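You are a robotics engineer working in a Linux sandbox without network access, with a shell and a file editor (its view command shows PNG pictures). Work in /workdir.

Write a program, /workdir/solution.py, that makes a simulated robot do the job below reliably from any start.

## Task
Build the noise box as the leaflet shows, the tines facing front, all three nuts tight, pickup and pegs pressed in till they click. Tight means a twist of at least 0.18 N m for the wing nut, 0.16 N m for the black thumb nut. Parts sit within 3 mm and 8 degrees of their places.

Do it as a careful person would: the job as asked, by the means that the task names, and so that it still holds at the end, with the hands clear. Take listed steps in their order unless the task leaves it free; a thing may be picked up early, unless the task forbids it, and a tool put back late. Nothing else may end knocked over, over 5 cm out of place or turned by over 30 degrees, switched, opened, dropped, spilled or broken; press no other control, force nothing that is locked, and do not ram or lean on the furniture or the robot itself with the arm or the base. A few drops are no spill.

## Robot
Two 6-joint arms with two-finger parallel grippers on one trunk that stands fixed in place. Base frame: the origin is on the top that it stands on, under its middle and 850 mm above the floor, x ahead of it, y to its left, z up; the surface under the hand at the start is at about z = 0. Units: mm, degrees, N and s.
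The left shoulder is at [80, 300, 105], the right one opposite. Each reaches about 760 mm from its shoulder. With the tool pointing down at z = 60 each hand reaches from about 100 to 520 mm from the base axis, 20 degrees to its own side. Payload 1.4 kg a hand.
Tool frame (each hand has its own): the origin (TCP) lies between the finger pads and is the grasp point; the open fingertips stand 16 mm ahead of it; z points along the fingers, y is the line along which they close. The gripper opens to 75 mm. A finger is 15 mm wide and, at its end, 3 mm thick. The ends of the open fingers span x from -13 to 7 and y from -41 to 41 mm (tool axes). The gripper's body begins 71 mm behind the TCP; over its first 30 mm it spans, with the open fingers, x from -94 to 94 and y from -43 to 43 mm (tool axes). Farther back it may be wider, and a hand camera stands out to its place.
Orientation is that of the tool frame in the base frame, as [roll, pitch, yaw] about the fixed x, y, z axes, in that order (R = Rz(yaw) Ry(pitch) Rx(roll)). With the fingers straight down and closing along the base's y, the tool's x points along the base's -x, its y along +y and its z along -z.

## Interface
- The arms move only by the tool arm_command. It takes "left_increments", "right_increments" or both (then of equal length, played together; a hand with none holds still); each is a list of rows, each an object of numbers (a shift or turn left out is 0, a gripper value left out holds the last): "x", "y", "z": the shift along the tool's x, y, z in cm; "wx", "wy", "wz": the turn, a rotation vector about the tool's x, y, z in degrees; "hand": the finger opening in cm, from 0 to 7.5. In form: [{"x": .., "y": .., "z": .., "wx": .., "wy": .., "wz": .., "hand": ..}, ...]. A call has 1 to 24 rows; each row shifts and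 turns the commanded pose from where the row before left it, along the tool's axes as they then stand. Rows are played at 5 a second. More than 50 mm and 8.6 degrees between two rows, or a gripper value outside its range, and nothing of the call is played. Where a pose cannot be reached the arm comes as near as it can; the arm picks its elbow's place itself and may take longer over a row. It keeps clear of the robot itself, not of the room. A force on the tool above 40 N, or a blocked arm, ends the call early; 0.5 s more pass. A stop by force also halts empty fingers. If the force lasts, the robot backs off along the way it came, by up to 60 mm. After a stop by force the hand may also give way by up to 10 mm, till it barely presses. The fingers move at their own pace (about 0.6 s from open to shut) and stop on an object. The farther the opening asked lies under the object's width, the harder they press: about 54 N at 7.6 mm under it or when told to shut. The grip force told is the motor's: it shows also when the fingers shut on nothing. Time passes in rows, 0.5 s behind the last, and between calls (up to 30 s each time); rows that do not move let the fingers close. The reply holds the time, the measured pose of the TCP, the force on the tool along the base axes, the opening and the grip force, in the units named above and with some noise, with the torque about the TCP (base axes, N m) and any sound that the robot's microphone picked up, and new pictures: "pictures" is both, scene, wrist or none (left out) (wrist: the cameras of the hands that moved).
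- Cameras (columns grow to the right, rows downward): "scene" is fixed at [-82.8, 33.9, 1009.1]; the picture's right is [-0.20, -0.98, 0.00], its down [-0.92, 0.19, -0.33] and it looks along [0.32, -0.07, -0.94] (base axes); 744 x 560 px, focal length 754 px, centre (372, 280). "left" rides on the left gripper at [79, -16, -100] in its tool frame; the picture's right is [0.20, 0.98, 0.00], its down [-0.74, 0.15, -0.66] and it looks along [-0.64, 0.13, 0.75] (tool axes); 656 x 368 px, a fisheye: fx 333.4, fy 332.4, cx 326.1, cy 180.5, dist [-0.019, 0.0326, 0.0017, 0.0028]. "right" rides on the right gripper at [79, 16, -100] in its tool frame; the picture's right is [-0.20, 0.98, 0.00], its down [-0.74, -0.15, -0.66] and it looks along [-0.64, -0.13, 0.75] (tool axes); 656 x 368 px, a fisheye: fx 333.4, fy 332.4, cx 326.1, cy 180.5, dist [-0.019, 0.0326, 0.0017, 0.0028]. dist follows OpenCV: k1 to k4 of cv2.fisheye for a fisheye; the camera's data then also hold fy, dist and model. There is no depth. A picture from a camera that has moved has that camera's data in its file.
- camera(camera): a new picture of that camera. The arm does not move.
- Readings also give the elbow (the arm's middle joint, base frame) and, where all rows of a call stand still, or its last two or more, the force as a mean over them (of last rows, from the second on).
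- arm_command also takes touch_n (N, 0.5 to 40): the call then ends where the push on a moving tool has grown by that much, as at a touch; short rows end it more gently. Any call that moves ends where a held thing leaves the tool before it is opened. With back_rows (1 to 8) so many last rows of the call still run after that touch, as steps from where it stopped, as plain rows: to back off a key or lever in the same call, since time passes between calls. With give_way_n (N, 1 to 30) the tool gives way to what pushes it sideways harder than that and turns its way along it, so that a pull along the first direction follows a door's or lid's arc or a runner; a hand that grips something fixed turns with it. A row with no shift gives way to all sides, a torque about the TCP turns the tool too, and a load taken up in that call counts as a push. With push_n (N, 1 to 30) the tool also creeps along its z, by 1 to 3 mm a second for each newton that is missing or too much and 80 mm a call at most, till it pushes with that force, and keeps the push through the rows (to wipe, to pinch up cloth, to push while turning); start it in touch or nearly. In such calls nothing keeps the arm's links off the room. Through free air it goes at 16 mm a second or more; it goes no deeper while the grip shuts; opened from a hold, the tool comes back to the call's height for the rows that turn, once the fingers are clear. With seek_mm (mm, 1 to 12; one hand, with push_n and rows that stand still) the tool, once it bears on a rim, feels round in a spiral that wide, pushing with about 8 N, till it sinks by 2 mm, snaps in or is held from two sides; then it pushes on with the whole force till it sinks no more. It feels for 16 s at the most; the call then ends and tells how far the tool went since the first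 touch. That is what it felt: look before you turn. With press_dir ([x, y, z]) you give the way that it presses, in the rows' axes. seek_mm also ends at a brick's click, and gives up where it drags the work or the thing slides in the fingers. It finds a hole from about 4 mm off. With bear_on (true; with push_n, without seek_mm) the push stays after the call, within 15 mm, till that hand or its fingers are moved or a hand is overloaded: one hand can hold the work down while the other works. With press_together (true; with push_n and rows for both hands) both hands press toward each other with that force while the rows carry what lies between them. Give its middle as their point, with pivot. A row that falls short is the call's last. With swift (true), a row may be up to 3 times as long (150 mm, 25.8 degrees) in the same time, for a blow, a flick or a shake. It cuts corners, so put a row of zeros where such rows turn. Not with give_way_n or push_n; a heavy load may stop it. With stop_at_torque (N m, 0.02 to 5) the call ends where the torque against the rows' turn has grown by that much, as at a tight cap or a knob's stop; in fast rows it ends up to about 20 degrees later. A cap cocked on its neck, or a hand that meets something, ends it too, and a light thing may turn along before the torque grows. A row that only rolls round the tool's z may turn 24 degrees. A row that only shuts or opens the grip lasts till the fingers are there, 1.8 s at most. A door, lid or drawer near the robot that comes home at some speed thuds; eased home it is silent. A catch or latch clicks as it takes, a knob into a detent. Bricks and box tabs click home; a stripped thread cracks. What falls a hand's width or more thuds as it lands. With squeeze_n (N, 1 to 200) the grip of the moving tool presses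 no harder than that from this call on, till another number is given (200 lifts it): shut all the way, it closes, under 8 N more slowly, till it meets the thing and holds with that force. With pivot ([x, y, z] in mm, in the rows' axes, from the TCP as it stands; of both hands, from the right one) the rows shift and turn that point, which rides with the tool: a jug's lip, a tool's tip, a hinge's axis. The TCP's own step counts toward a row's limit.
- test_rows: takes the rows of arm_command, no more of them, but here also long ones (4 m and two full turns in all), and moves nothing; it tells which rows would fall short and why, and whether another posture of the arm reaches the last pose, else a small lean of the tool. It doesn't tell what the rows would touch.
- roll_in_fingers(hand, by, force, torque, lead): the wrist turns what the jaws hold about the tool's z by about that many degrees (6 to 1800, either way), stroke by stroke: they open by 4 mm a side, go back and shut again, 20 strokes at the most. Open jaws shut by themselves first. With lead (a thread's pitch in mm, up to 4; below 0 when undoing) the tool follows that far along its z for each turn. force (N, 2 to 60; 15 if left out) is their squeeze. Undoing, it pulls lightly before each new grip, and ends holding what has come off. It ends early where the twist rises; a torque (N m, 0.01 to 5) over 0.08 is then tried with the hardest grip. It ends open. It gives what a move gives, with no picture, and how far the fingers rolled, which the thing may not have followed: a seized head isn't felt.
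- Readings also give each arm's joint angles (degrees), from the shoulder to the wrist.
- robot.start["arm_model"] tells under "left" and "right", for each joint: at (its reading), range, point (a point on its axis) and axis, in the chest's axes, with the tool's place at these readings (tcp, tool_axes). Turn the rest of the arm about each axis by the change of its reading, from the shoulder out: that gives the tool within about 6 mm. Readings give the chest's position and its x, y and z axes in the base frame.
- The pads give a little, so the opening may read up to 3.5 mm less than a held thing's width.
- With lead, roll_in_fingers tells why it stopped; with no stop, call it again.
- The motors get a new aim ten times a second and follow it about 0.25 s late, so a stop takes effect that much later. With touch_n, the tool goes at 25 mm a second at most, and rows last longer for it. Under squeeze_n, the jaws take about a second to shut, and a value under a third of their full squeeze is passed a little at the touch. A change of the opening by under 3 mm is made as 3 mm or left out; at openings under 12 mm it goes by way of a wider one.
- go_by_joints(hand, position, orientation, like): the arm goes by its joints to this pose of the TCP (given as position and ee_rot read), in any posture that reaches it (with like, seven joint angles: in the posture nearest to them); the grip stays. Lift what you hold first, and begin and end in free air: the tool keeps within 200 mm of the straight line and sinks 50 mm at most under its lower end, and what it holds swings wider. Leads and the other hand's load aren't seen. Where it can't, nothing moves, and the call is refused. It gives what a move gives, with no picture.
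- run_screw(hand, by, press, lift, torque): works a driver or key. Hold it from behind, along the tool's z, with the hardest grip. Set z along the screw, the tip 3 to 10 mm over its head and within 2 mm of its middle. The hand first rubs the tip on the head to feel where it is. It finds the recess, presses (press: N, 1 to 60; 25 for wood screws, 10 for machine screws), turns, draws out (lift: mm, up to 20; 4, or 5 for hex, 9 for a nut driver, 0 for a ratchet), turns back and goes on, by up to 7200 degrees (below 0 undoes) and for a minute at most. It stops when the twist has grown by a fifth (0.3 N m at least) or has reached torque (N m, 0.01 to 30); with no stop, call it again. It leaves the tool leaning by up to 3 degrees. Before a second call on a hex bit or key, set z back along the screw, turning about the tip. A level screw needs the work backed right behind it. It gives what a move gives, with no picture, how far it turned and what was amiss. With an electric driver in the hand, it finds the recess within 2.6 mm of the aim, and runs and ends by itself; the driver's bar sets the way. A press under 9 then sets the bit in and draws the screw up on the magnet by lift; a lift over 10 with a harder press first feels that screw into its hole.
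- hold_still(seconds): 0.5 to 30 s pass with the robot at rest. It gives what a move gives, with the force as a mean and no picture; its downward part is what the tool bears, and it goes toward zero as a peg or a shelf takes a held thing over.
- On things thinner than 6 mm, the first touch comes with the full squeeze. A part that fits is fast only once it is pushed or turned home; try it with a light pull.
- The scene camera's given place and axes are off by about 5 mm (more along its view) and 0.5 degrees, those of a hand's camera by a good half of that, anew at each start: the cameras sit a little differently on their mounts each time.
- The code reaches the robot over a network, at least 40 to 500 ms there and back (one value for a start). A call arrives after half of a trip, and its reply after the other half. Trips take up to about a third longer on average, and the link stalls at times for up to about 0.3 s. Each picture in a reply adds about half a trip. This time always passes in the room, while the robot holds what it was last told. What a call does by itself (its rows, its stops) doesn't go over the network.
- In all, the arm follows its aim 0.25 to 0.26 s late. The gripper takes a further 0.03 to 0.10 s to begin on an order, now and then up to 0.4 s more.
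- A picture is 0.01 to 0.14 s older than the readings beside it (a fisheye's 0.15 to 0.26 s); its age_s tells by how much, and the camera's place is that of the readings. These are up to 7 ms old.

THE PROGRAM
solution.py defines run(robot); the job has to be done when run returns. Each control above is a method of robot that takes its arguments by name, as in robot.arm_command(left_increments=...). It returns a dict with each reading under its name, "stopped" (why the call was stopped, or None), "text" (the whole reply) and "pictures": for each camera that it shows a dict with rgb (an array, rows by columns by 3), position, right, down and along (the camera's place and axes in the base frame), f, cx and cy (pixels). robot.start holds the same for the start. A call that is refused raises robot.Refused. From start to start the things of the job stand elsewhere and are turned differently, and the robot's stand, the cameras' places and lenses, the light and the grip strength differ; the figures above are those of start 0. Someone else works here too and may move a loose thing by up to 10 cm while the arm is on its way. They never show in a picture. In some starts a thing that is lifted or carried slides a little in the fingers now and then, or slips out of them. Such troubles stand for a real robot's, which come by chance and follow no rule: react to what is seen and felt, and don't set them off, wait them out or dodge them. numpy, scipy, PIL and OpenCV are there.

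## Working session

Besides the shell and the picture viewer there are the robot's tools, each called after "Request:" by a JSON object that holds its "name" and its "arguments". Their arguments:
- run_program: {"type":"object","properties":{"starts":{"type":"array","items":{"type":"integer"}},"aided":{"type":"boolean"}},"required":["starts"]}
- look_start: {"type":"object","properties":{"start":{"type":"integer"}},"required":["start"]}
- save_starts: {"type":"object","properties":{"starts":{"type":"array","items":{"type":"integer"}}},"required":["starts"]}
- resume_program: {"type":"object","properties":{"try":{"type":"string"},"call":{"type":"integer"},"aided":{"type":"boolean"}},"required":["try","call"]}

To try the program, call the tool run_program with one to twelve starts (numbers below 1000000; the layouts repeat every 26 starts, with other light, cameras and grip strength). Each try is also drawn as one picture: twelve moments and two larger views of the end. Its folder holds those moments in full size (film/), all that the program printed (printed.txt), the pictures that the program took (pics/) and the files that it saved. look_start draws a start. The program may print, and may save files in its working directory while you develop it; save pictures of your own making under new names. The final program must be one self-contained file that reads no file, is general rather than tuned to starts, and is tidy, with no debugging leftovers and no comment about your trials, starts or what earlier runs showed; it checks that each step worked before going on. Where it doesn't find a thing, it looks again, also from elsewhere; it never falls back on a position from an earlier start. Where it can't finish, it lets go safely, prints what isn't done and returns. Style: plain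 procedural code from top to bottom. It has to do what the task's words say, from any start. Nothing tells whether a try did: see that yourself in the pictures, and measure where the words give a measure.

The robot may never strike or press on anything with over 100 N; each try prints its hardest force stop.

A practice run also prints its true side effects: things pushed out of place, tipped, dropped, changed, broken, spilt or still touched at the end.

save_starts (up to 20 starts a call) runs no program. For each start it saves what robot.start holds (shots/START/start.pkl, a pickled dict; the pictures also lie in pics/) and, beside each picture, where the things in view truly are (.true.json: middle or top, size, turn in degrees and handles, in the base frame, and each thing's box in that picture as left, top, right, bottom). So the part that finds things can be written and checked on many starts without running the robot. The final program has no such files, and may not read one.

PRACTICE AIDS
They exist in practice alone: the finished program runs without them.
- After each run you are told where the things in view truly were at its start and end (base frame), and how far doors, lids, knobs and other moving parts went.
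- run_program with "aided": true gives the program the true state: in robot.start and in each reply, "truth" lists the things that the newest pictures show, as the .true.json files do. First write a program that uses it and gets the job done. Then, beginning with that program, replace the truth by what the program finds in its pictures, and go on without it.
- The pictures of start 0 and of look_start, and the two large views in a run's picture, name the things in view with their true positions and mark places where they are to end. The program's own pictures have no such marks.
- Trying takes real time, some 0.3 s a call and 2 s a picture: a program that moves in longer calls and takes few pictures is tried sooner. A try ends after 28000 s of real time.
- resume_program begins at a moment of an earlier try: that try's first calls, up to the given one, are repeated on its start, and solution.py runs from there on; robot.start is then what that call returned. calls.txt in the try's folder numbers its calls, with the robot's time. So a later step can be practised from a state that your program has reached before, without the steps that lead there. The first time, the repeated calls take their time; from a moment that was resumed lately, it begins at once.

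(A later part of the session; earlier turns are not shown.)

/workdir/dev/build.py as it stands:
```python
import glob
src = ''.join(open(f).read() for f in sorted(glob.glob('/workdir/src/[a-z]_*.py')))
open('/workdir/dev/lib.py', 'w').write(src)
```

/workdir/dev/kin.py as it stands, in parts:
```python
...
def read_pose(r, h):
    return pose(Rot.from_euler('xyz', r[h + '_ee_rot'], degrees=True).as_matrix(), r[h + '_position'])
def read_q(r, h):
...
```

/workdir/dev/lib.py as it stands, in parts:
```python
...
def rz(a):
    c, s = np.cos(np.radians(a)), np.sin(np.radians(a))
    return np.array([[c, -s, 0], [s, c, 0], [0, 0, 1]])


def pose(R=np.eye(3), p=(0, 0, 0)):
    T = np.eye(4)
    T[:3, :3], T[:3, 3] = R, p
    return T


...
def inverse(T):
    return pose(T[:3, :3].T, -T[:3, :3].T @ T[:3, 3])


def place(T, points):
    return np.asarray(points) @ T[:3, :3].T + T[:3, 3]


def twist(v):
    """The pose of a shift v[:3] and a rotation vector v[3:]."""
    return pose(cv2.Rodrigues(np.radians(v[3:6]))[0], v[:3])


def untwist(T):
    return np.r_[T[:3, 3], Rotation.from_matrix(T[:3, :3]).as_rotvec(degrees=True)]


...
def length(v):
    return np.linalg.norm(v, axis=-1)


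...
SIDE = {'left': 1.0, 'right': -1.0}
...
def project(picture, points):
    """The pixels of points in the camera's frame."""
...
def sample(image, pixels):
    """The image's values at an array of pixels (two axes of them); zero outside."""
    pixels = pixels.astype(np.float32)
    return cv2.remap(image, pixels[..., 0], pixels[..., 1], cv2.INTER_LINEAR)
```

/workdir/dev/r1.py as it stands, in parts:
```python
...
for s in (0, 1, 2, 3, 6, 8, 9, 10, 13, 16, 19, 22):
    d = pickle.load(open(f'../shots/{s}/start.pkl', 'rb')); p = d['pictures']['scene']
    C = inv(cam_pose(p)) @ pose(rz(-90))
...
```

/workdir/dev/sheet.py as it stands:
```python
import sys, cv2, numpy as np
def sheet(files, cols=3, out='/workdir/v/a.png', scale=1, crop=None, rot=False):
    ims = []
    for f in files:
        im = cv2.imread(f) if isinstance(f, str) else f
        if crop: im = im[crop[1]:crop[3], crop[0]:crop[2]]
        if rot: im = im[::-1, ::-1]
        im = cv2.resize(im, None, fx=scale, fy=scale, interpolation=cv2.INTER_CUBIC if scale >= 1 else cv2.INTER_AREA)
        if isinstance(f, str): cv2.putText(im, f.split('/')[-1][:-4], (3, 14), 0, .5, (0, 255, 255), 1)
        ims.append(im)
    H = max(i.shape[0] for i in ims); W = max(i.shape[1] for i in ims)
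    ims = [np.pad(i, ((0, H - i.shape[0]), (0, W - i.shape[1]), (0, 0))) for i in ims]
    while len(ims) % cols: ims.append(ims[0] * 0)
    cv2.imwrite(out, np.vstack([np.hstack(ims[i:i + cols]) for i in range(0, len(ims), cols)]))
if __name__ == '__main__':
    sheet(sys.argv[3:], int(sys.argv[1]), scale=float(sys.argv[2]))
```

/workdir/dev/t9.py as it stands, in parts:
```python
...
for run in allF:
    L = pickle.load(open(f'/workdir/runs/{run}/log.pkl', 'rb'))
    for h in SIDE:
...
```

```bash
cd /workdir/src; cat > b_shapes.py <<'EOF'
# ---------------------------------------------------------------- shapes

def block(x0, x1, y0, y1, z0, z1):
    return np.array(list(itertools.product((x0, x1), (y0, y1), (z0, z1))), float)


def ring(x, y, z, radius, count=24):
    a = np.arange(count) * 2 * np.pi / count
    return np.stack([x + radius * np.cos(a), y + radius * np.sin(a), np.full(count, float(z))], 1)


def turned(profile, x=0, y=0, count=24):
    """The corners of a turned body, from the (radius, height) pairs of its profile."""
    return np.vstack([ring(x, y, z, radius, count) for radius, z in profile])


def make_shape(solids, circles=(), step=0.5):
    """A thing made of convex solids, with circles (x, y, z, radius) on its top faces, and points along its edges."""
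    planes, edges = [], []
    for corners in solids:
        hull = ConvexHull(corners)
        faces = hull.equations
        planes.append(faces[np.unique(faces.round(4), axis=0, return_index=True)[1]])
        for i, k in itertools.product(range(len(faces)), range(3)):
            j = hull.neighbors[i, k]
            bend = faces[i, :3] @ faces[j, :3]
            if j > i and bend < 0.9999:
                edges.append(np.r_[corners[np.delete(hull.simplices[i], k)].ravel(), faces[i, :3], faces[j, :3],
                                   bend < 0.6])
    for circle in circles:
        rim = ring(*circle, 48)
        edges += [np.r_[a, b, 0, 0, 1, 0, 0, 1, 1] for a, b in zip(rim, np.roll(rim, 1, 0))]
    edges = np.array(edges)
    span = edges[:, 3:6] - edges[:, :3]
    counts = np.ceil(length(span) / step).astype(int)
    which = np.repeat(np.arange(len(edges)), counts)
    fraction = np.concatenate([(np.arange(n) + 0.5) / n for n in counts])
    return {'solids': solids, 'planes': planes, 'points': edges[which, :3] + fraction[:, None] * span[which],
            'steps': (span / counts[:, None])[which], 'face_a': edges[which, 6:9], 'face_b': edges[which, 9:12],
            'crease': edges[which, 12] > 0, 'rank': np.arange(len(which)) * 0.618034 % 1}


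EOF
cat > d_vision.py <<'EOF'
# ---------------------------------------------------------------- fitting shapes to pictures

def prepare(picture):
    """Adds a smoothed image and a field of edge directions (by the doubled angle) to a picture."""
    picture = dict(picture)
    image = cv2.GaussianBlur(np.asarray(picture['rgb'], np.float32), (0, 0), 0.6)
    gx, gy = cv2.Sobel(image, -1, 1, 0, scale=0.125), cv2.Sobel(image, -1, 0, 1, scale=0.125)
    xx, yy, xy = (gx * gx).sum(-1), (gy * gy).sum(-1), (gx * gy).sum(-1)
    power = np.sqrt(xx + yy + 1e-3)
    field = np.dstack([xx - yy, 2 * xy]) / (power * (power + 5))[..., None]
    picture.update(image=image, field=field)
    return picture


def hidden(solids, eye, points, grow):
    """Which points lie behind one of the solids (each given by its planes), as seen from the eye."""
    behind = np.zeros(len(points), bool)
    for planes in solids:
        start = planes[:, :3] @ eye + planes[:, 3] - grow
        change = (points - eye) @ planes[:, :3].T
        crossing = -start / np.where(np.abs(change) < 1e-9, 1e-9, change)
        enter = np.where(change < 0, crossing, 0).max(1)
        leave = np.where(change >= 0, crossing, 1).min(1)
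        behind |= np.maximum(enter, 0) < np.minimum(leave, 1)
    return behind


def outline(picture, shape, X, blockers=(), spacing=3.0):
    """The edge points of a shape at pose X (camera frame) that should show, with their normals in the picture.

    Blockers are (shape, pose) pairs that may stand in the way. The normals of the rim point outward."""
    eye = inverse(X)[:3, 3]
    sight = eye - shape['points']
    front_a, front_b = (shape['face_a'] * sight).sum(1) > 0, (shape['face_b'] * sight).sum(1) > 0
    seen = length(np.cross(shape['steps'], sight)) / length(sight) ** 2 * picture['f']
    k = np.flatnonzero(((front_a != front_b) | (front_a & shape['crease'])) & (shape['rank'] < seen / spacing))
    pixels = project(picture, place(X, shape['points'][k]))
    k = k[((pixels > 3) & (pixels < np.array(picture['image'].shape[1::-1]) - 4)).all(1)]
    k = k[~hidden(shape['planes'], eye, shape['points'][k], -0.08)]
    for other, Y in blockers:
        k = k[~hidden(other['planes'], inverse(Y)[:3, 3], place(inverse(Y) @ X, shape['points'][k]), 1.0)]
    points, steps = shape['points'][k], shape['steps'][k]
    outward = np.cross(steps, sight[k])
    outward *= np.where((outward * (shape['face_a'][k] + shape['face_b'][k])).sum(1) < 0, -1, 1)[:, None]
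    pixels = project(picture, place(X, points))
    along = project(picture, place(X, points + 0.1 * steps)) - pixels
    normals = along[:, ::-1] * (1, -1) / (length(along)[:, None] + 1e-12)
    aside = project(picture, place(X, points + 0.1 * outward / length(outward)[:, None])) - pixels
    normals *= np.where((normals * aside).sum(1) < 0, -1, 1)[:, None]
    return {'points': points, 'pixels': pixels, 'normals': normals, 'rim': front_a[k] != front_b[k]}


def agreement(field, pixels, normals):
    """How well the picture's edges at these pixels run across these normals, from -1 to 1."""
    found = sample(field, pixels)
    x, y = normals[..., 0], normals[..., 1]
    return found[..., 0] * (x * x - y * y) + found[..., 1] * 2 * x * y


def scan(picture, shape, X, span, turns=(0,), blockers=(), axes=(0, 1)):
    """Tries the shape on a grid of shifts along two of its axes, and at turns about its z; gives the best pose."""
    scale = picture['f'] / length(X[:3, 3])
    step = max(1.5 / scale, span / 12)
    field = cv2.GaussianBlur(picture['field'], (0, 0), 0.4 * step * scale)
    grid = np.zeros(((2 * int(span / step) + 1) ** 2, 3))
    grid[:, axes] = np.array(list(itertools.product(np.arange(-int(span / step), int(span / step) + 1) * step, repeat=2)))
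    best, best_pose = -1.0, X
    for turn in turns:
        edge = outline(picture, shape, X @ pose(rz(turn)), blockers)
        if len(edge['points']) < 8:
            continue
        keep = slice(None, None, 1 + len(edge['points']) // 200)
        points = place(X, edge['points'][keep] @ rz(turn).T)[None] + (grid @ X[:3, :3].T)[:, None]
        scores = agreement(field, project(picture, points.astype(np.float32)), edge['normals'][None, keep]).mean(1)
        if scores.max() > best:
            best, best_pose = scores.max(), X @ pose(rz(turn), grid[scores.argmax()])
    return best_pose, best


def nearest_edges(picture, pixels, normals, reach):
    """For each point, how far along its normal the likeliest edge lies, and how clear that edge is."""
    offsets = np.arange(-reach - 1.5, reach + 1.6, 0.5)
    line = pixels[:, None] + offsets[:, None] * normals[:, None]
    aside = (normals[:, ::-1] * (1, -1))[:, None]
    profile = sum(sample(picture['image'], line + k * aside) for k in (-1, 0, 1)) / 3
    slope = length(profile[:, 4:] - profile[:, :-4])
    before, middle, after = slope[:, :-2], slope[:, 1:-1], slope[:, 2:]
    clear = middle / (middle + 12) * (agreement(picture['field'], line[:, 3:-3], normals[:, None]) > 0.1)
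    clear *= (middle >= before) & (middle > after)
    rows = np.arange(len(pixels))
    k = (clear * np.exp(-0.7 * (offsets[3:-3] / reach) ** 2)).argmax(1)
    a, b, c = before[rows, k], middle[rows, k], after[rows, k]
    return offsets[3:-3][k] + 0.25 * np.clip((a - c) / np.minimum(a - 2 * b + c, -1e-3), -2, 2), clear[rows, k]


def fit(picture, shape, X, spread, blockers=(), reaches=(6, 4, 2.5, 2)):
    """Moves a shape onto the picture's edges, by about spread (shifts and turns in its own frame) at most.

    Gives the pose, what the picture alone tells about it (an information matrix), and the share of its edges found."""
    prior = np.diag(1 / np.r_[spread, 0.25] ** 2)
    v, start = np.zeros(7), X
    for reach in reaches:
        edge = outline(picture, shape, X, blockers)
        points, pixels, normals = edge['points'], edge['pixels'], edge['normals']
        if len(points) < 12:
            return {'pose': X, 'information': np.zeros((6, 6)), 'share': 0.0, 'count': 0, 'edge': edge}
        offsets, clear = nearest_edges(picture, pixels, normals, reach)
        push = np.stack([((project(picture, place(X, points + 0.01 * e)) - pixels) * normals).sum(1) / 0.01
                         for e in np.eye(3)], 1)
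        J = np.c_[push, np.radians(np.cross(points, push)), edge['rim']]
        offsets += J[:, :6] @ v[:6]
        for width in np.maximum(reach / np.array([1.5, 2.5, 4]), 0.6):
            weights = (clear > 0.3) * clear / (1 + ((offsets - J @ v) / width) ** 2) ** 2 / width ** 2
            information = J.T @ (J * weights[:, None])
            v = np.linalg.solve(information + prior, J.T @ (weights * offsets))
        X = start @ twist(v)
    found = (clear > 0.3) & (np.abs(offsets - J @ v) < 1)
    information = information[:6, :6] - np.outer(information[6, :6], information[6, :6]) / (information + prior)[6, 6]
    return {'pose': X, 'information': information, 'share': found.mean(), 'count': found.sum(), 'edge': edge,
            'residual': np.where(clear > 0.3, offsets - J @ v, 9), 'grow': v[6], 'offsets': offsets - J[:, :6] @ v[:6]}


EOF
cat > ../dev/par.py <<'EOF'
from lib import *
PAR = dict(
 box=dict(W=130., H=80., top=34., slab=14., inset=0.3, ring=5.7, ring2=6.7, hole=3., hole2=3., rec=17.2, sr=3., sh=26., tip=31., tr=2., ph=71., pt=76.),
 finger=dict(x1=7.5, x0=-3., t0=2., zt=16., z1=-8., t1=7., xa=-21.4, z2=-54., t2=24., xb=-42., x2=7.5, x3=7.5, ta=4., tb=14.),
 bridge=dict(L=44., W=10., h=10., hole=3.5),
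 comb=dict(L=44., W=10., h=9., hole=3.5, tw=4.5, l0=46., dl=5., pitch=14., z0=7.5, z1=9.),
 wing=dict(r0=6.5, r1=6.5, r2=5.5, h=8., hole=2.7, t=1.5, xa=6., za=2., xb=13., zb=7., xc=16., zc=13., xd=13.5, zd=17., xe=9.5, ze=15., xf=6., zf=8.),
 pickup=dict(r0=17., r1=17., z1=19., r2=15., h=21.),
 black=dict(r=7., h=30., hole=3.3), white=dict(r=7., h=22., hole=3.3), thumb=dict(r=12., h=10., hole=3.),
 large=dict(r=28., z1=5., r2=25., z2=11., r3=19., z3=17.5, r4=12., z4=22., r5=5., h=24., hole=3.3),
 small=dict(r=22., z1=5., r2=19.5, z2=10., r3=15., z3=14.5, r4=10., z4=18., r5=5., h=20., hole=3.3),
 stand=dict(L=44., W=66., h=18.),
 peg=dict(rc=7.5, hc=15., ch=1.5, rod=1.6, r=6., z0=12., z1=22., z2=25., r2=3., L=0.),
 spring=dict(rs=7.5, r=8., z0=12., z1=19., L=0.),
 leaflet=dict(W=210., L=297., a=62.),
)
def build(kind, g, L=0):
    g = type('G', (), g)
    if kind == 'box':
        S = [block(-g.W, g.W, -g.H, g.H, -g.slab, 0), block(-g.W + g.inset, g.W - g.inset, -g.H + g.inset, g.H - g.inset, -g.top, -g.slab)]
        for u, v, a, b in ((-98, -12, g.sh, g.tip), (-38, -12, g.sh, g.tip), (86, -28, g.ph, g.pt)):
            S.append(turned([(g.sr, 0), (g.sr, a), (g.tr, b)], u, v, 16))
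        C = [(14, -30, 0, g.rec)]
        for i, u in enumerate((-108, -74, -40, -6, 52, 100)): C += [(u, 54, 0, g.ring if i < 4 else g.ring2), (u, 54, 0, g.hole if i < 4 else g.hole2)]
        return make_shape(S, C, 1.0)
    if kind == 'finger':
        o = L / 2; S = []
        for s in (1, -1):
            lv = [[(g.x1, 0, g.zt), (g.x0, 0, g.zt), (g.x1, g.t0, g.zt), (g.x0, g.t0, g.zt)], [(g.x2, 0, g.z1), (g.xa, 0, g.z1), (g.x2, g.t1, g.z1), (g.xa, g.ta, g.z1)], [(g.x3, 0, g.z2), (g.xb - 15, 0, g.z2), (g.x3, g.t2, g.z2), (g.xb - 15, g.tb, g.z2)]]
            for k in (0, 1): S.append((np.array(lv[k] + lv[k + 1], float) + (0, o, 0)) * (1, s, 1))
        return make_shape(S)
    if kind == 'bridge': return make_shape([block(-g.L, g.L, -g.W, g.W, 0, g.h)], [(x, 0, g.h, g.hole) for x in (-30, 30)])
    if kind == 'comb':
        return make_shape([block(-g.L, g.L, -g.W, g.W, 0, g.h)] + [block((i - 2.5) * g.pitch - g.tw, (i - 2.5) * g.pitch + g.tw, -g.W - g.l0 + i * g.dl, -g.W, g.z0, g.z1) for i in range(6)], [(x, 0, g.h, g.hole) for x in (-30, 30)])
    if kind == 'wing':
        w = [(g.xa, g.za), (g.xb, g.zb), (g.xc, g.zc), (g.xd, g.zd), (g.xe, g.ze), (g.xf, g.zf)]
        return make_shape([turned([(g.r0, 0), (g.r1, g.h - 1), (g.r2, g.h)])] + [np.array([(s * x, t, z) for x, z in w for t in (-g.t, g.t)]) for s in (1, -1)], [(0, 0, g.h, g.hole)])
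    if kind == 'pickup': return make_shape([turned([(g.r0, 0), (g.r1, g.z1), (g.r2, g.h)], count=36)])
    if kind in ('black', 'white', 'thumb'): return make_shape([turned([(g.r, 0), (g.r, g.h)])], [(0, 0, g.h, g.hole)])
    if kind in ('large', 'small'): return make_shape([turned([(g.r, 0), (g.r, g.z1), (g.r2, g.z2), (g.r3, g.z3), (g.r4, g.z4), (g.r5, g.h)], count=48)], [(0, 0, g.h, g.hole)])
    if kind == 'stand': return make_shape([block(-g.L, g.L, -g.W, g.W, 0, g.h)], step=1.)
    if kind == 'peg':
        L = L + g.L
        return make_shape([turned([(g.rc, L - g.hc), (g.rc, L - g.ch), (g.rc - g.ch, L)]), turned([(g.rod, g.z2), (g.rod, L - g.hc)], count=12), turned([(g.r, g.z0), (g.r, g.z1), (g.r2, g.z2)])])
    if kind == 'spring':
        return make_shape([turned([(g.rs, g.z1), (g.rs, L + g.L)]), turned([(g.r, g.z0), (g.r, g.z1)])])
    if kind == 'leaflet':
        c, s = np.cos(np.radians(g.a)) * g.L, np.sin(np.radians(g.a)) * g.L
        return make_shape([np.array([(x, y, z) for x in (-g.W, g.W) for y, z in ((0, 0), (c, s), (2 * c, 0))])], step=2.)
EOF
cat > ../dev/vis.py <<'EOF'
from par import *
import pickle
from sheet import sheet
np.set_printoptions(precision=2, suppress=True, linewidth=200)
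def load(run):
    L = pickle.load(open(f'/workdir/runs/{run}/log.pkl', 'rb')); out = []
    for i, d in enumerate(L):
        if 'file' in d:
            h = d['file'][5:-4]; p = dict(d['pictures'][h]); p['rgb'] = cv2.imread(f'/workdir/runs/{run}/' + d['file'])[:, :, ::-1].copy()
            out.append(dict(h=h, p=prepare(p), d=d, i=i))
    return L, out
def cam_pose(p):
    U, _, V = np.linalg.svd(np.array([p['right'], p['down'], p['along']], float).T)
    return pose(U @ V, p['position'])
def draw(p, fits, k=2, crop=None, size=None, text='', gamma=.8):
    """fits: list of fit results or outlines"""
    im = (255 * (p['rgb'][:, :, ::-1] / 255.) ** gamma).astype(np.uint8); o = np.zeros(2)
    if crop is not None:
        uv = np.vstack([f.get('edge', f)['pixels'] for f in fits]) if len(fits) else np.zeros((0, 2))
        if not len(uv): uv = np.array([[0, 0], im.shape[1::-1]])
        c = (uv.min(0) + uv.max(0)) / 2; r = int(np.ptp(uv, axis=0).max() / 2 + crop); o = np.round(c - r)
        k = size / (2 * r); M = np.array([[k, 0, (0.5 - o[0]) * k - .5], [0, k, (0.5 - o[1]) * k - .5]]); im = cv2.warpAffine(im, M, (size, size), flags=cv2.INTER_CUBIC)
    else: im = cv2.resize(im, None, fx=k, fy=k, interpolation=cv2.INTER_CUBIC)
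    for f in fits:
        e = f.get('edge', f); res = f.get('residual', np.zeros(len(e['pixels'])))
        for u, r in zip(e['pixels'], res):
            cv2.circle(im, tuple(np.round(((u - o + .5) * k - .5) * 8).astype(int).tolist()), 9, (0, 255, 0) if abs(r) < 1 else (0, 0, 255), -1, cv2.LINE_AA, 3)
    cv2.putText(im, text, (3, 14), 0, .45, (0, 255, 255), 1)
    return im
EOF
cd ../dev; python3 build.py; cat > f1.py <<'EOF'
from vis import *
from kin import read_pose
import time
MOUNT = {h: pose(Rotation.from_matrix([[0.2029 * s, -0.7385, -0.643], [0.9792, 0.1531 * s, 0.1332 * s], [0, -0.6567, 0.7542]]).as_matrix(), (78.8, -16.25 * s, -100.5)) for h, s in SIDE.items()}
L, V = load('007_start5'); ims = []
for v in V:
    if v['d']['tag'] == 'finger':
        h = v['h']; o = v['d'][h + '_opening']; S = build('finger', PAR['finger'], o); X = inverse(MOUNT[h]); t = time.time()
        X, s = scan(v['p'], S, X, 6); F = fit(v['p'], S, X, (3, 3, 3, .5, .5, .5)); print(h, o, round(s, 2), round(F['share'], 2), untwist(MOUNT[h] @ F['pose']), round(time.time() - t, 2))
        ims.append(draw(v['p'], [F], 1, gamma=.6))
sheet(ims[:3] + ims[4:5] + ims[6:8], 3)
EOF
python3 f1.py
```

```text
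left 75.0 0.25 0.33 [ 1.58 -2.52  1.37  0.07 -0.37  0.13] 0.02
left 55.0 0.24 0.31 [ 1.76 -2.47  1.07  0.16 -0.14  0.18] 0.02
left 35.0 0.26 0.38 [ 2.06 -2.27  0.93  0.42 -0.11  1.12] 0.02
left 15.0 0.2 0.27 [ 2.18 -2.53  0.85 -0.08 -0.05 -0.39] 0.02
left 0.0 0.16 0.3 [-1.31 -1.41  2.39 -0.02 -0.56  0.21] 0.01
left 29.9 0.26 0.37 [ 2.24 -2.48  0.83  0.1  -0.06  0.43] 0.02
right 75.0 0.28 0.32 [ 0.05  1.23 -1.75 -0.05 -0.41 -0.09] 0.02
right 55.0 0.26 0.32 [-0.04  1.29 -1.81  0.09 -0.39  0.21] 0.02
right 35.0 0.33 0.37 [-0.    1.06 -1.6  -0.02 -0.48 -1.01] 0.02
right 15.0 0.23 0.28 [ 0.1   1.37 -1.68  0.19 -0.53  0.22] 0.02
right 0.0 0.21 0.23 [-3.02  0.92 -0.6   0.35 -0.76  0.52] 0.01
right 29.9 0.27 0.37 [ 0.38  1.38 -2.02  0.2  -0.27  0.03] 0.02
```

View /workdir/v/a.png

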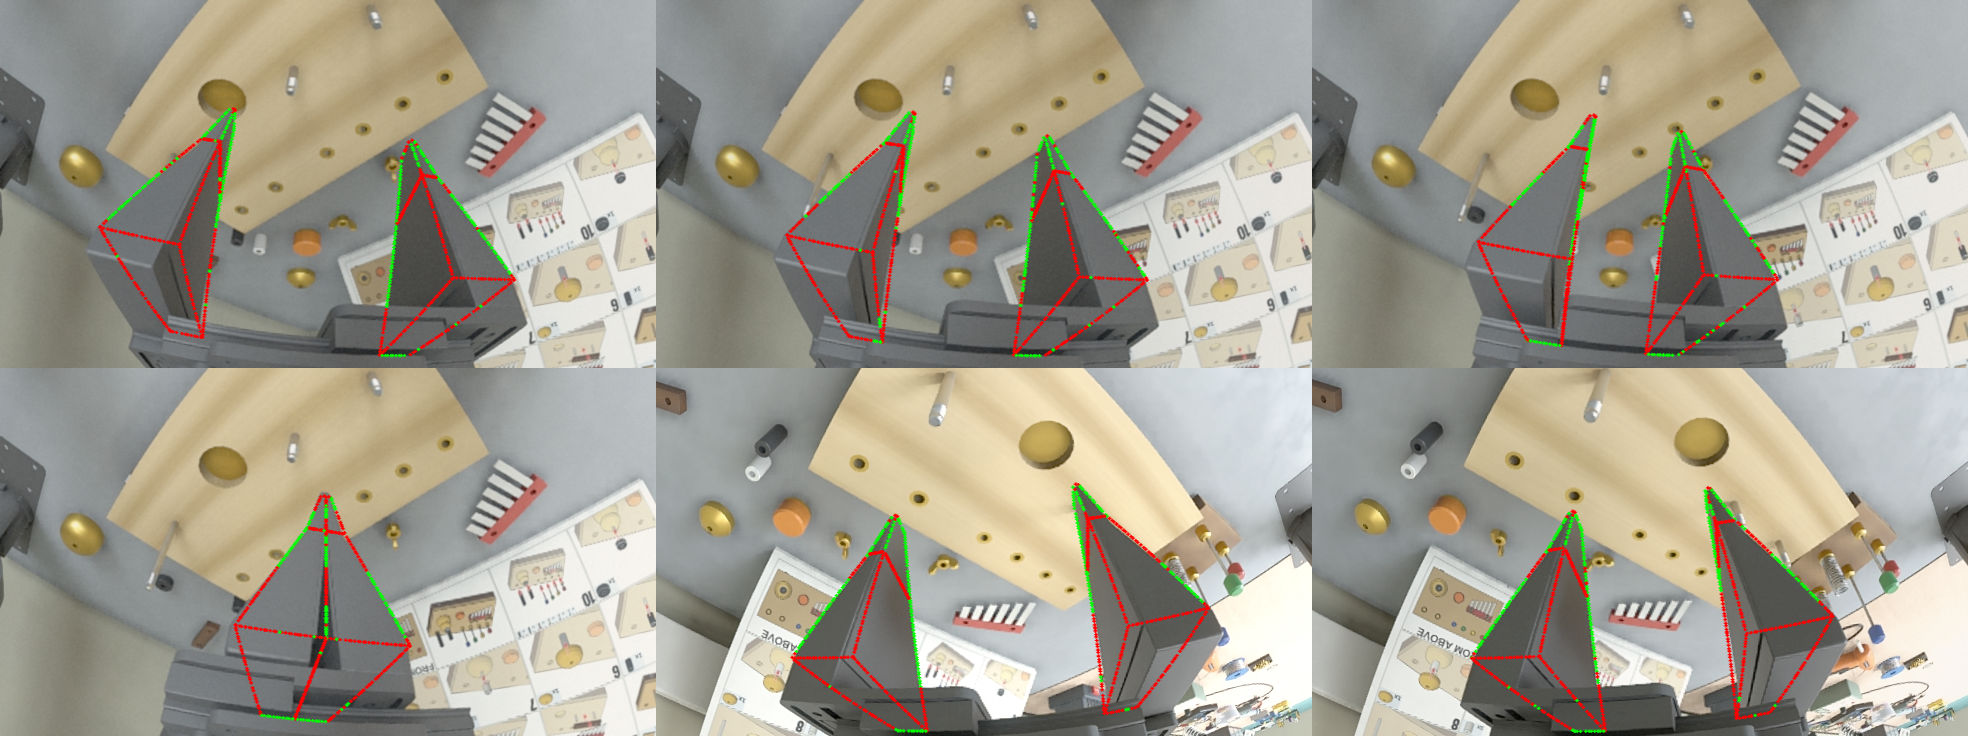

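```bash
cd /workdir/dev; cat > z2.py <<'EOF'
from vis import *
ims = []
def crop(im, x, y, r, out=480, g=.55):
    im = np.pad(im[:, :, ::-1], ((100, 100), (100, 100), (0, 0))); c = im[y + 100 - r:y + 100 + r, x + 100 - r:x + 100 + r]
    return cv2.resize((255 * (c / 255.) ** g).astype(np.uint8), (out, out), interpolation=cv2.INTER_CUBIC)
L, V = load('007_start5'); F = [v for v in V if v['d']['tag'] == 'finger']
ims += [crop(F[0]['p']['rgb'], 228, 135, 40), crop(F[0]['p']['rgb'], 418, 170, 40), crop(F[4]['p']['rgb'], 325, 155, 40), crop(F[6]['p']['rgb'], 430, 145, 40)]
# the other hand seen from the side, in the start pictures
for s, x, y in ((16, 95, 190), (9, 355, 70), (10, 375, 150), (19, 350, 90)):
    ims.append(crop(pickle.load(open(f'../shots/{s}/start.pkl', 'rb'))['pictures']['scene']['rgb'], x, y, 80))
sheet(ims, 4)
EOF
python3 z2.py
```

```text
(no output)
```

View /workdir/v/a.png

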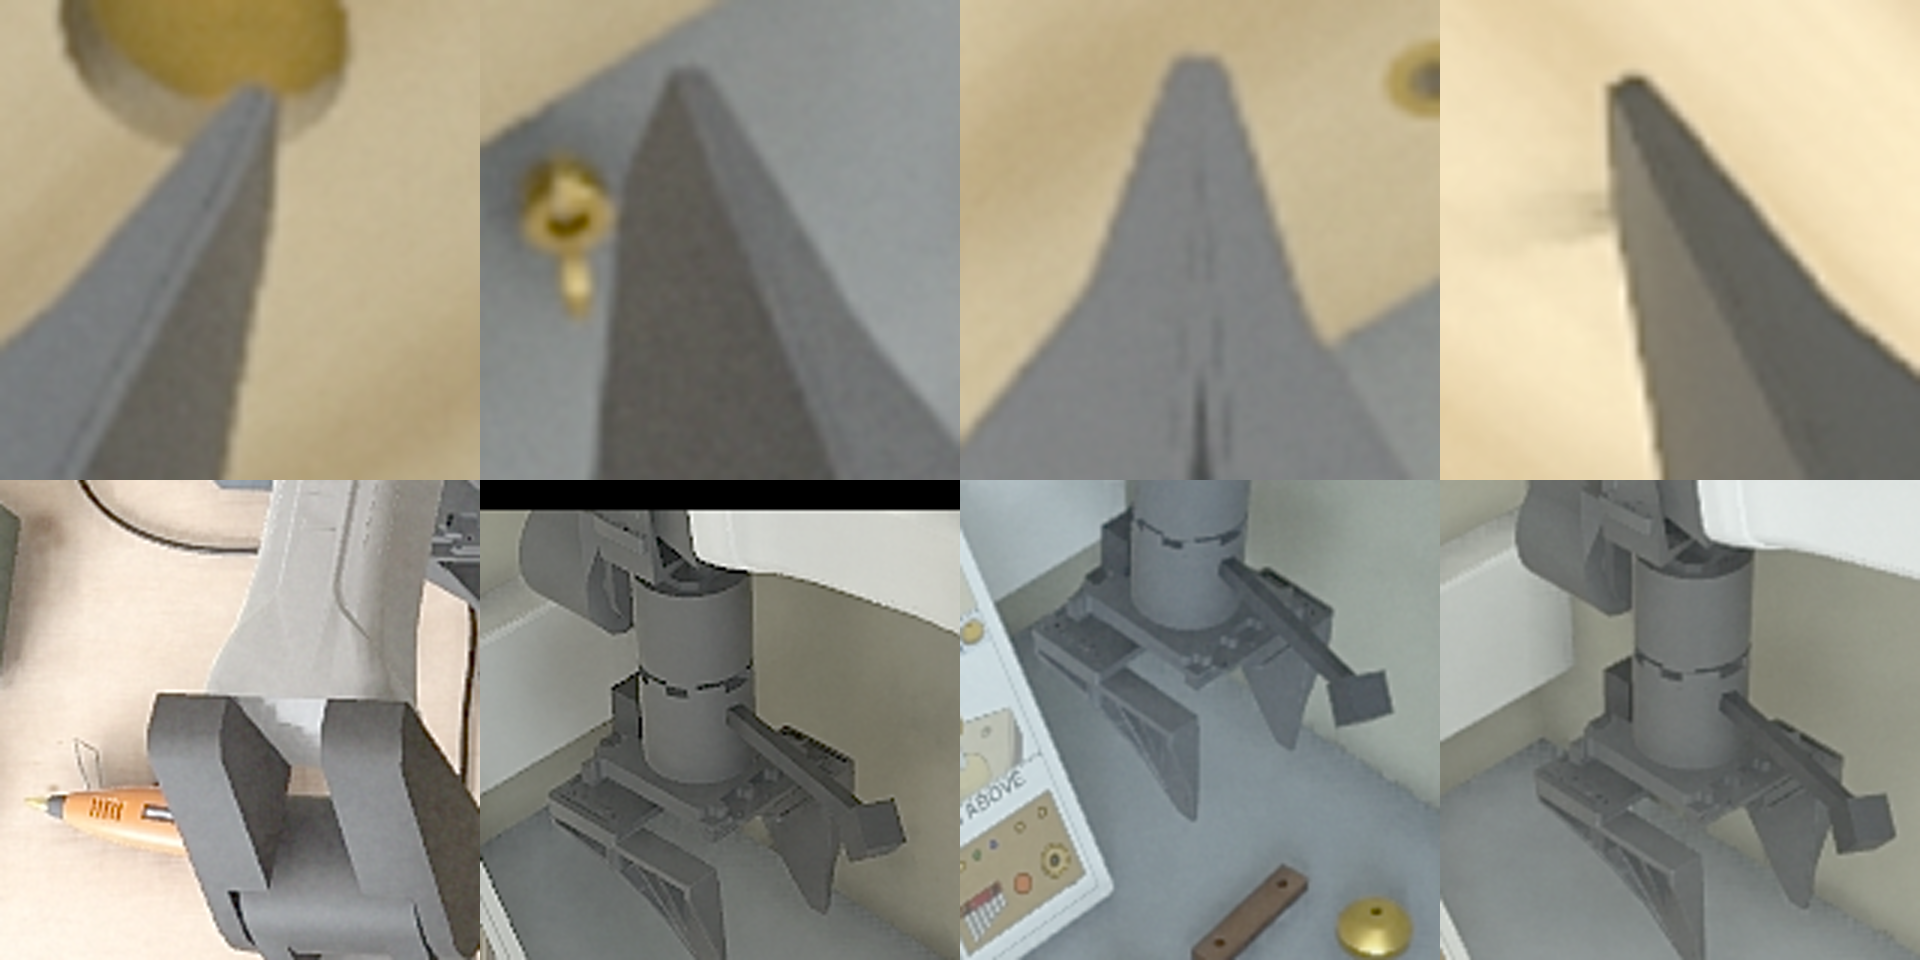

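```bash
cd /workdir/src; python3 - <<'EOF'
s = open('b_shapes.py').read()
s = s.replace('''def make_shape(solids, circles=(), step=0.5):
    """A thing made of convex solids, with circles (x, y, z, radius) on its top faces, and points along its edges."""''', '''def circle(x, y, z, radius):
    return ring(x, y, z, radius, 48)[np.arange(49) % 48]


def make_shape(solids, lines=(), facing=(0, 0, 1), step=0.5):
    """A thing made of convex solids, with lines drawn on faces that look one way, and points along all its edges."""''')
s = s.replace('''    for circle in circles:
        rim = ring(*circle, 48)
        edges += [np.r_[a, b, 0, 0, 1, 0, 0, 1, 1] for a, b in zip(rim, np.roll(rim, 1, 0))]
''', '''    for line in lines:
        edges += [np.r_[a, b, facing, facing, 1] for a, b in zip(line, line[1:])]
''')
open('b_shapes.py', 'w').write(s)
s = open('../dev/par.py').read()
s = s.replace('from lib import *', '''from lib import *
import lib
def make_shape(S, C=(), step=0.5): return lib.make_shape(S, [circle(*c) for c in C], step=step)''')
a = s.index("    if kind == 'finger'"); b = s.index("    if kind == 'bridge'")
s = s[:a] + '''    if kind == 'finger':
        w = np.array([(g.x3, g.t2, -52), (g.x2, g.t1, g.z1), (g.x1, g.t0, g.zt), (g.x1, 0, g.zt), (g.x0, 0, g.z0), (g.xa, g.ya, -10), (g.xb, g.yb, -35)])
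        return lib.make_shape([], [(w + (0, L / 2, 0)) * (1, s, 1) for s in (1, -1)], (0, 0, -1))
''' + s[b:]
s = s.replace("finger=dict(x1=7.5, x0=-3., t0=2., zt=16., z1=-8., t1=7., xa=-21.4, z2=-54., t2=24., xb=-42., x2=7.5, x3=7.5, ta=4., tb=14.)", "finger=dict(x1=7.5, x0=-3., z0=16., t0=2., zt=16., z1=-8., t1=7., xa=-22., t2=23., xb=-42., x2=7.5, x3=7.5, ya=0., yb=0.)")
open('../dev/par.py', 'w').write(s)
EOF
cd ../dev; python3 build.py; cat >> vis.py <<'EOF'
from scipy.spatial import cKDTree
MOUNT0 = {h: pose(Rotation.from_matrix([[0.2029 * s, -0.7385, -0.643], [0.9792, 0.1531 * s, 0.1332 * s], [0, -0.6567, 0.7542]]).as_matrix(), (78.8, -16.25 * s, -100.5)) for h, s in SIDE.items()}
def tune(kind, groups, free, rounds=(4, 3, 2.5, 2, 2), sig=2.0, G=None):
    """groups: dict(X0 prior pose in a shared frame, spread, views=[dict(p, C (camera from shared), L, blockers)])"""
    G = dict(G or PAR[kind]); G0 = dict(G); n = len(free)
    for g in groups: g.setdefault('v', np.zeros(6))
    for reach in rounds:
        cache = {}
        def shp(k, L):
            if (k, L) not in cache: cache[k, L] = build(kind, dict(G, **({k: G[k] + .05} if k else {})), L)
            return cache[k, L]
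        N = n + 6 * len(groups); H = np.zeros((N, N)); b = np.zeros(N); allr = []
        for gi, g in enumerate(groups):
            sl = slice(n + 6 * gi, n + 6 * gi + 6)
            for v in g['views']:
                p = v['p']; X = v['C'] @ g['X0'] @ twist(g['v']); L = round(v.get('L', 0), 1)
                e = outline(p, shp(None, L), X, v.get('blockers', ()), 2.0)
                if len(e['points']) < 8: continue
                off, clear = nearest_edges(p, e['pixels'], e['normals'], reach); v['F'] = dict(edge=e, residual=np.where(clear > .3, off, 9))
                J = np.zeros((len(off), N))
                push = np.stack([((project(p, place(X, e['points'] + 0.01 * a)) - e['pixels']) * e['normals']).sum(1) / 0.01 for a in np.eye(3)], 1)
                J[:, sl] = np.c_[push, np.radians(np.cross(e['points'], push))]
                for i, k in enumerate(free):
                    e2 = outline(p, shp(k, L), X, (), 0.01); j = cKDTree(e2['points']).query(e['points'])[1]
                    d = ((e2['pixels'][j] - e['pixels']) * e['normals']).sum(1) / .05
                    J[:, i] = np.where((abs((e2['normals'][j] * e['normals']).sum(1)) > .9995) & (abs(d) < 15), d, 0)
                w = (clear > .3) * clear / (1 + (off / max(reach / 3, .6)) ** 2) ** 2 / .5 ** 2
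                H += J.T @ (J * w[:, None]); b += J.T @ (w * off); allr.append(np.where(clear > .3, off, 9))
            W = np.diag(1 / np.array(g['spread'], float) ** 2); H[sl, sl] += W; b[sl] -= W @ g['v']
        H[:n, :n] += np.eye(n) / sig ** 2; b[:n] -= np.array([G[k] - G0[k] for k in free]) / sig ** 2
        x = np.linalg.solve(H, b)
        for i, k in enumerate(free): G[k] += x[i]
        for gi, g in enumerate(groups): g['v'] = g['v'] + x[n + 6 * gi:n + 6 * gi + 6]
    r = np.concatenate(allr); sd = np.sqrt(np.diag(np.linalg.inv(H)))
    print(kind, 'share', round(np.mean(abs(r) < 1), 2), 'rms', round(np.sqrt(np.mean(r[abs(r) < 1] ** 2)), 2), ', '.join(f'{k}={G[k]:.2f}({sd[i]:.2f})' for i, k in enumerate(free)))
    return G
EOF
cat > f2.py <<'EOF'
from vis import *
groups = []
for s in (0, 5, 7, 11):
    L, V = load(f'007_start{s}')
    for h in SIDE:
        vs = [dict(p=v['p'], C=np.eye(4), L=v['d'][h + '_opening']) for v in V if v['d']['tag'] == 'finger' and v['h'] == h and v['d'][h + '_opening'] > 50]
        S = build('finger', PAR['finger'], vs[0]['L']); X, sc = scan(vs[0]['p'], S, inverse(MOUNT0[h]), 7); F = fit(vs[0]['p'], S, X, (3, 3, 3, .3, .3, .3))
        groups.append(dict(X0=inverse(MOUNT0[h]), v=untwist(MOUNT0[h] @ F['pose']), spread=(2, 2, 2, .3, .3, .3), views=vs))
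G = tune('finger', groups, list(PAR['finger']), (4, 3, 3, 2.5, 2, 2, 2), 3)
for g in groups: print(g['v'])
sheet([draw(g['views'][0]['p'], [g['views'][0]['F']], 1.5, gamma=.6)[150:520, 100:880] for g in groups[2:6]], 2)
EOF
python3 f2.py
```

```text
finger share 0.96 rms 0.22 x1=6.92(0.62), x0=-4.91(0.62), z0=11.74(0.43), t0=2.79(0.04), zt=11.85(0.43), z1=-15.58(0.44), t1=7.40(0.05), xa=-23.67(0.71), t2=22.86(0.22), xb=-46.33(0.75), x2=7.35(0.62), x3=7.12(0.63), ya=0.41(0.04), yb=2.09(0.06)
[ 1.87 -1.09  1.98 -0.08  0.39  0.26]
[ 2.92 -3.22  0.11  0.22 -0.08  0.46]
[ 2.07 -2.43  4.65  0.14  0.05  0.14]
[0.36 1.29 1.47 0.11 0.04 0.31]
[-5.51  0.38  9.35  0.06 -0.04  0.08]
[ 1.04 -0.39  6.04  0.29  0.03  0.02]
[-5.46 -1.09  7.24 -0.04  0.12  0.04]
[-1.3   0.55  4.93  0.05 -0.06  0.28]
```

View /workdir/v/a.png

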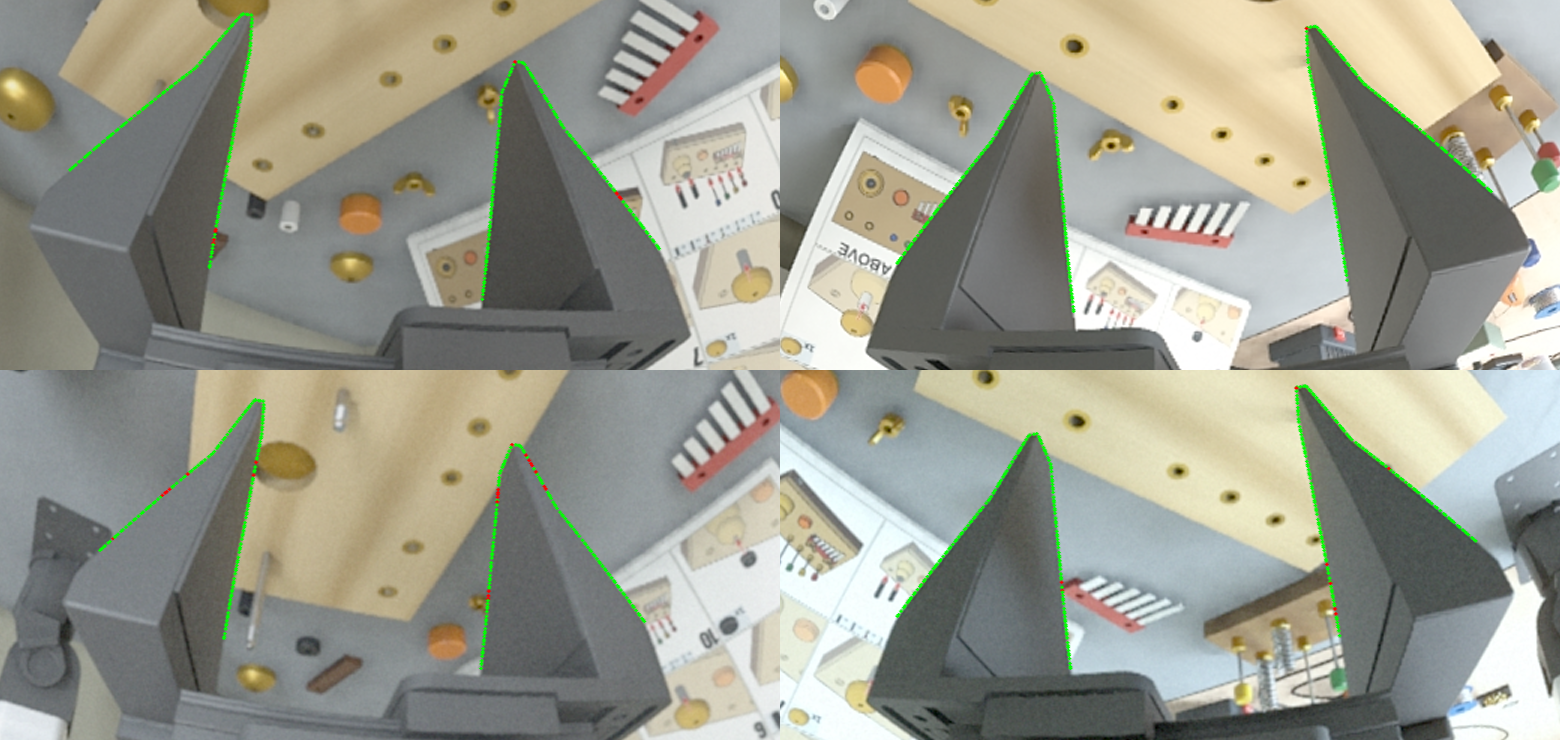

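```bash
cd /workdir; ls runs/007_start5/pics | head -6; ls runs/007_start5/pics | wc -l; ls runs/007_start5/*.png | wc -l; du -sh runs/007_start5; python3 -c "
import cv2,glob
a=cv2.imread('runs/007_start5/p001_left.png'); 
for f in sorted(glob.glob('runs/007_start5/pics/*.png'))[:5]:
    b=cv2.imread(f); print(f, b.shape==a.shape and (a==b).all())
"; head -8 runs/007_start5/calls.txt; cat runs/007_start5/pics/$(ls runs/007_start5/pics | grep json | sed -n 4p); cd dev; sed -n 1,50p t8.py | cut -c1-260
```

```text
000_left.json
000_left.png
000_right.json
000_right.png
000_scene.json
000_scene.png
166
81
58M	runs/007_start5
runs/007_start5/pics/000_left.png False
runs/007_start5/pics/000_right.png False
runs/007_start5/pics/000_scene.png False
runs/007_start5/pics/007_left.png True
runs/007_start5/pics/010_left.png False
1 1.1 s go_by_joints
2 2.2 s go_by_joints
3 5.2 s arm_command
4 7.4 s arm_command
5 9.3 s arm_command
6 9.5 s camera
7 11.7 s arm_command
8 11.9 s camera
{"position": [186.3, 96.2, 227.1], "right": [0.6646, 0.7465, -0.0322], "down": [0.5268, -0.4376, 0.7287], "along": [0.5299, -0.5013, -0.6841], "f": 333.4, "cx": 326.1, "cy": 180.5, "fy": 332.4, "dist": [-0.019, 0.0326, 0.0017, 0.0028], "model": "fisheye", "age_s": 0.233}from fit0 import *
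from scipy.optimize import least_squares
exec(open('t3.py').read().split('out = {}')[0])
out = pickle.load(open('E.pkl', 'rb')); c = pose(p=(0, 0, 150))
def one(run, h, use):
    L = pickle.load(open(f'/workdir/runs/{run}/log.pkl', 'rb')); t = L[0]['truth'][0]; E = out[run, h]
    for e in E: e['W'] = np.linalg.inv(np.linalg.cholesky(2 * e['F']['cov'] + np.diag([.15, .15, .15, .04, .04, .04]) ** 2))
    sig = dict(mount=[3, 3, 3, .3, .3, .3], off=[2] * 6, box=[5, 5, 3, 1e-3, 1e-3, 1], g=[1e-3, .3, .3, 2, 2, 2], s=[.3] * 6, q=[1] * 6, link=[2] * 8 + [1e-3] * 2, tilt=[.5, .5])
    S = np.concatenate([np.array(v, float) * (1 if k in use else 1e-4) for k, v in sig.items()]); cut = np.cumsum([len(v) for v in sig.values()])[:-1]
    def res(z, raw=False):
        x = dict(zip(sig, np.split(z * S, cut))); B = pose(rx(x['tilt'][0]) @ ry(x['tilt'][1])) @ pose(rz(t['yaw']), t['centre'][:2] + [34]) @ twist(x['box']); M = MOUNT[h] @ twist(x['mount']); R = []; rr = []
        for e in E:
            q = e['q'] + x['off'] + x['g'] * e['g'] + x['s'] * np.tanh((e['qc'] - e['q']) / .15) + x['q'] * np.radians(e['q'] - [60, 10, 90, 70, 90, 0])
            D = inv(c) @ inv(fk(h, q, GEO + x['link']) @ M) @ B @ inv(e['F']['X']) @ c; r = np.r_[D[:3, 3], rotvec(D[:3, :3])]; rr.append(r); R.append(e['W'] @ r)
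        return (x, np.array(rr)) if raw else np.concatenate(R + [z])
    s = least_squares(res, np.zeros(len(S)), loss='soft_l1', max_nfev=12); x, rr = res(s.x, True)
    print(run[4:], h, 'cost', round(s.cost), len(E), 'res', 1.48 * np.median(abs(rr), 0), '\n    ', *[f'{k} {x[k]}' for k in use])
for k in out:
    one(*k, ['mount', 'off', 'box', 'g', 's'])
    one(*k, ['mount', 'off', 'box', 'g', 's', 'link', 'tilt'])
```

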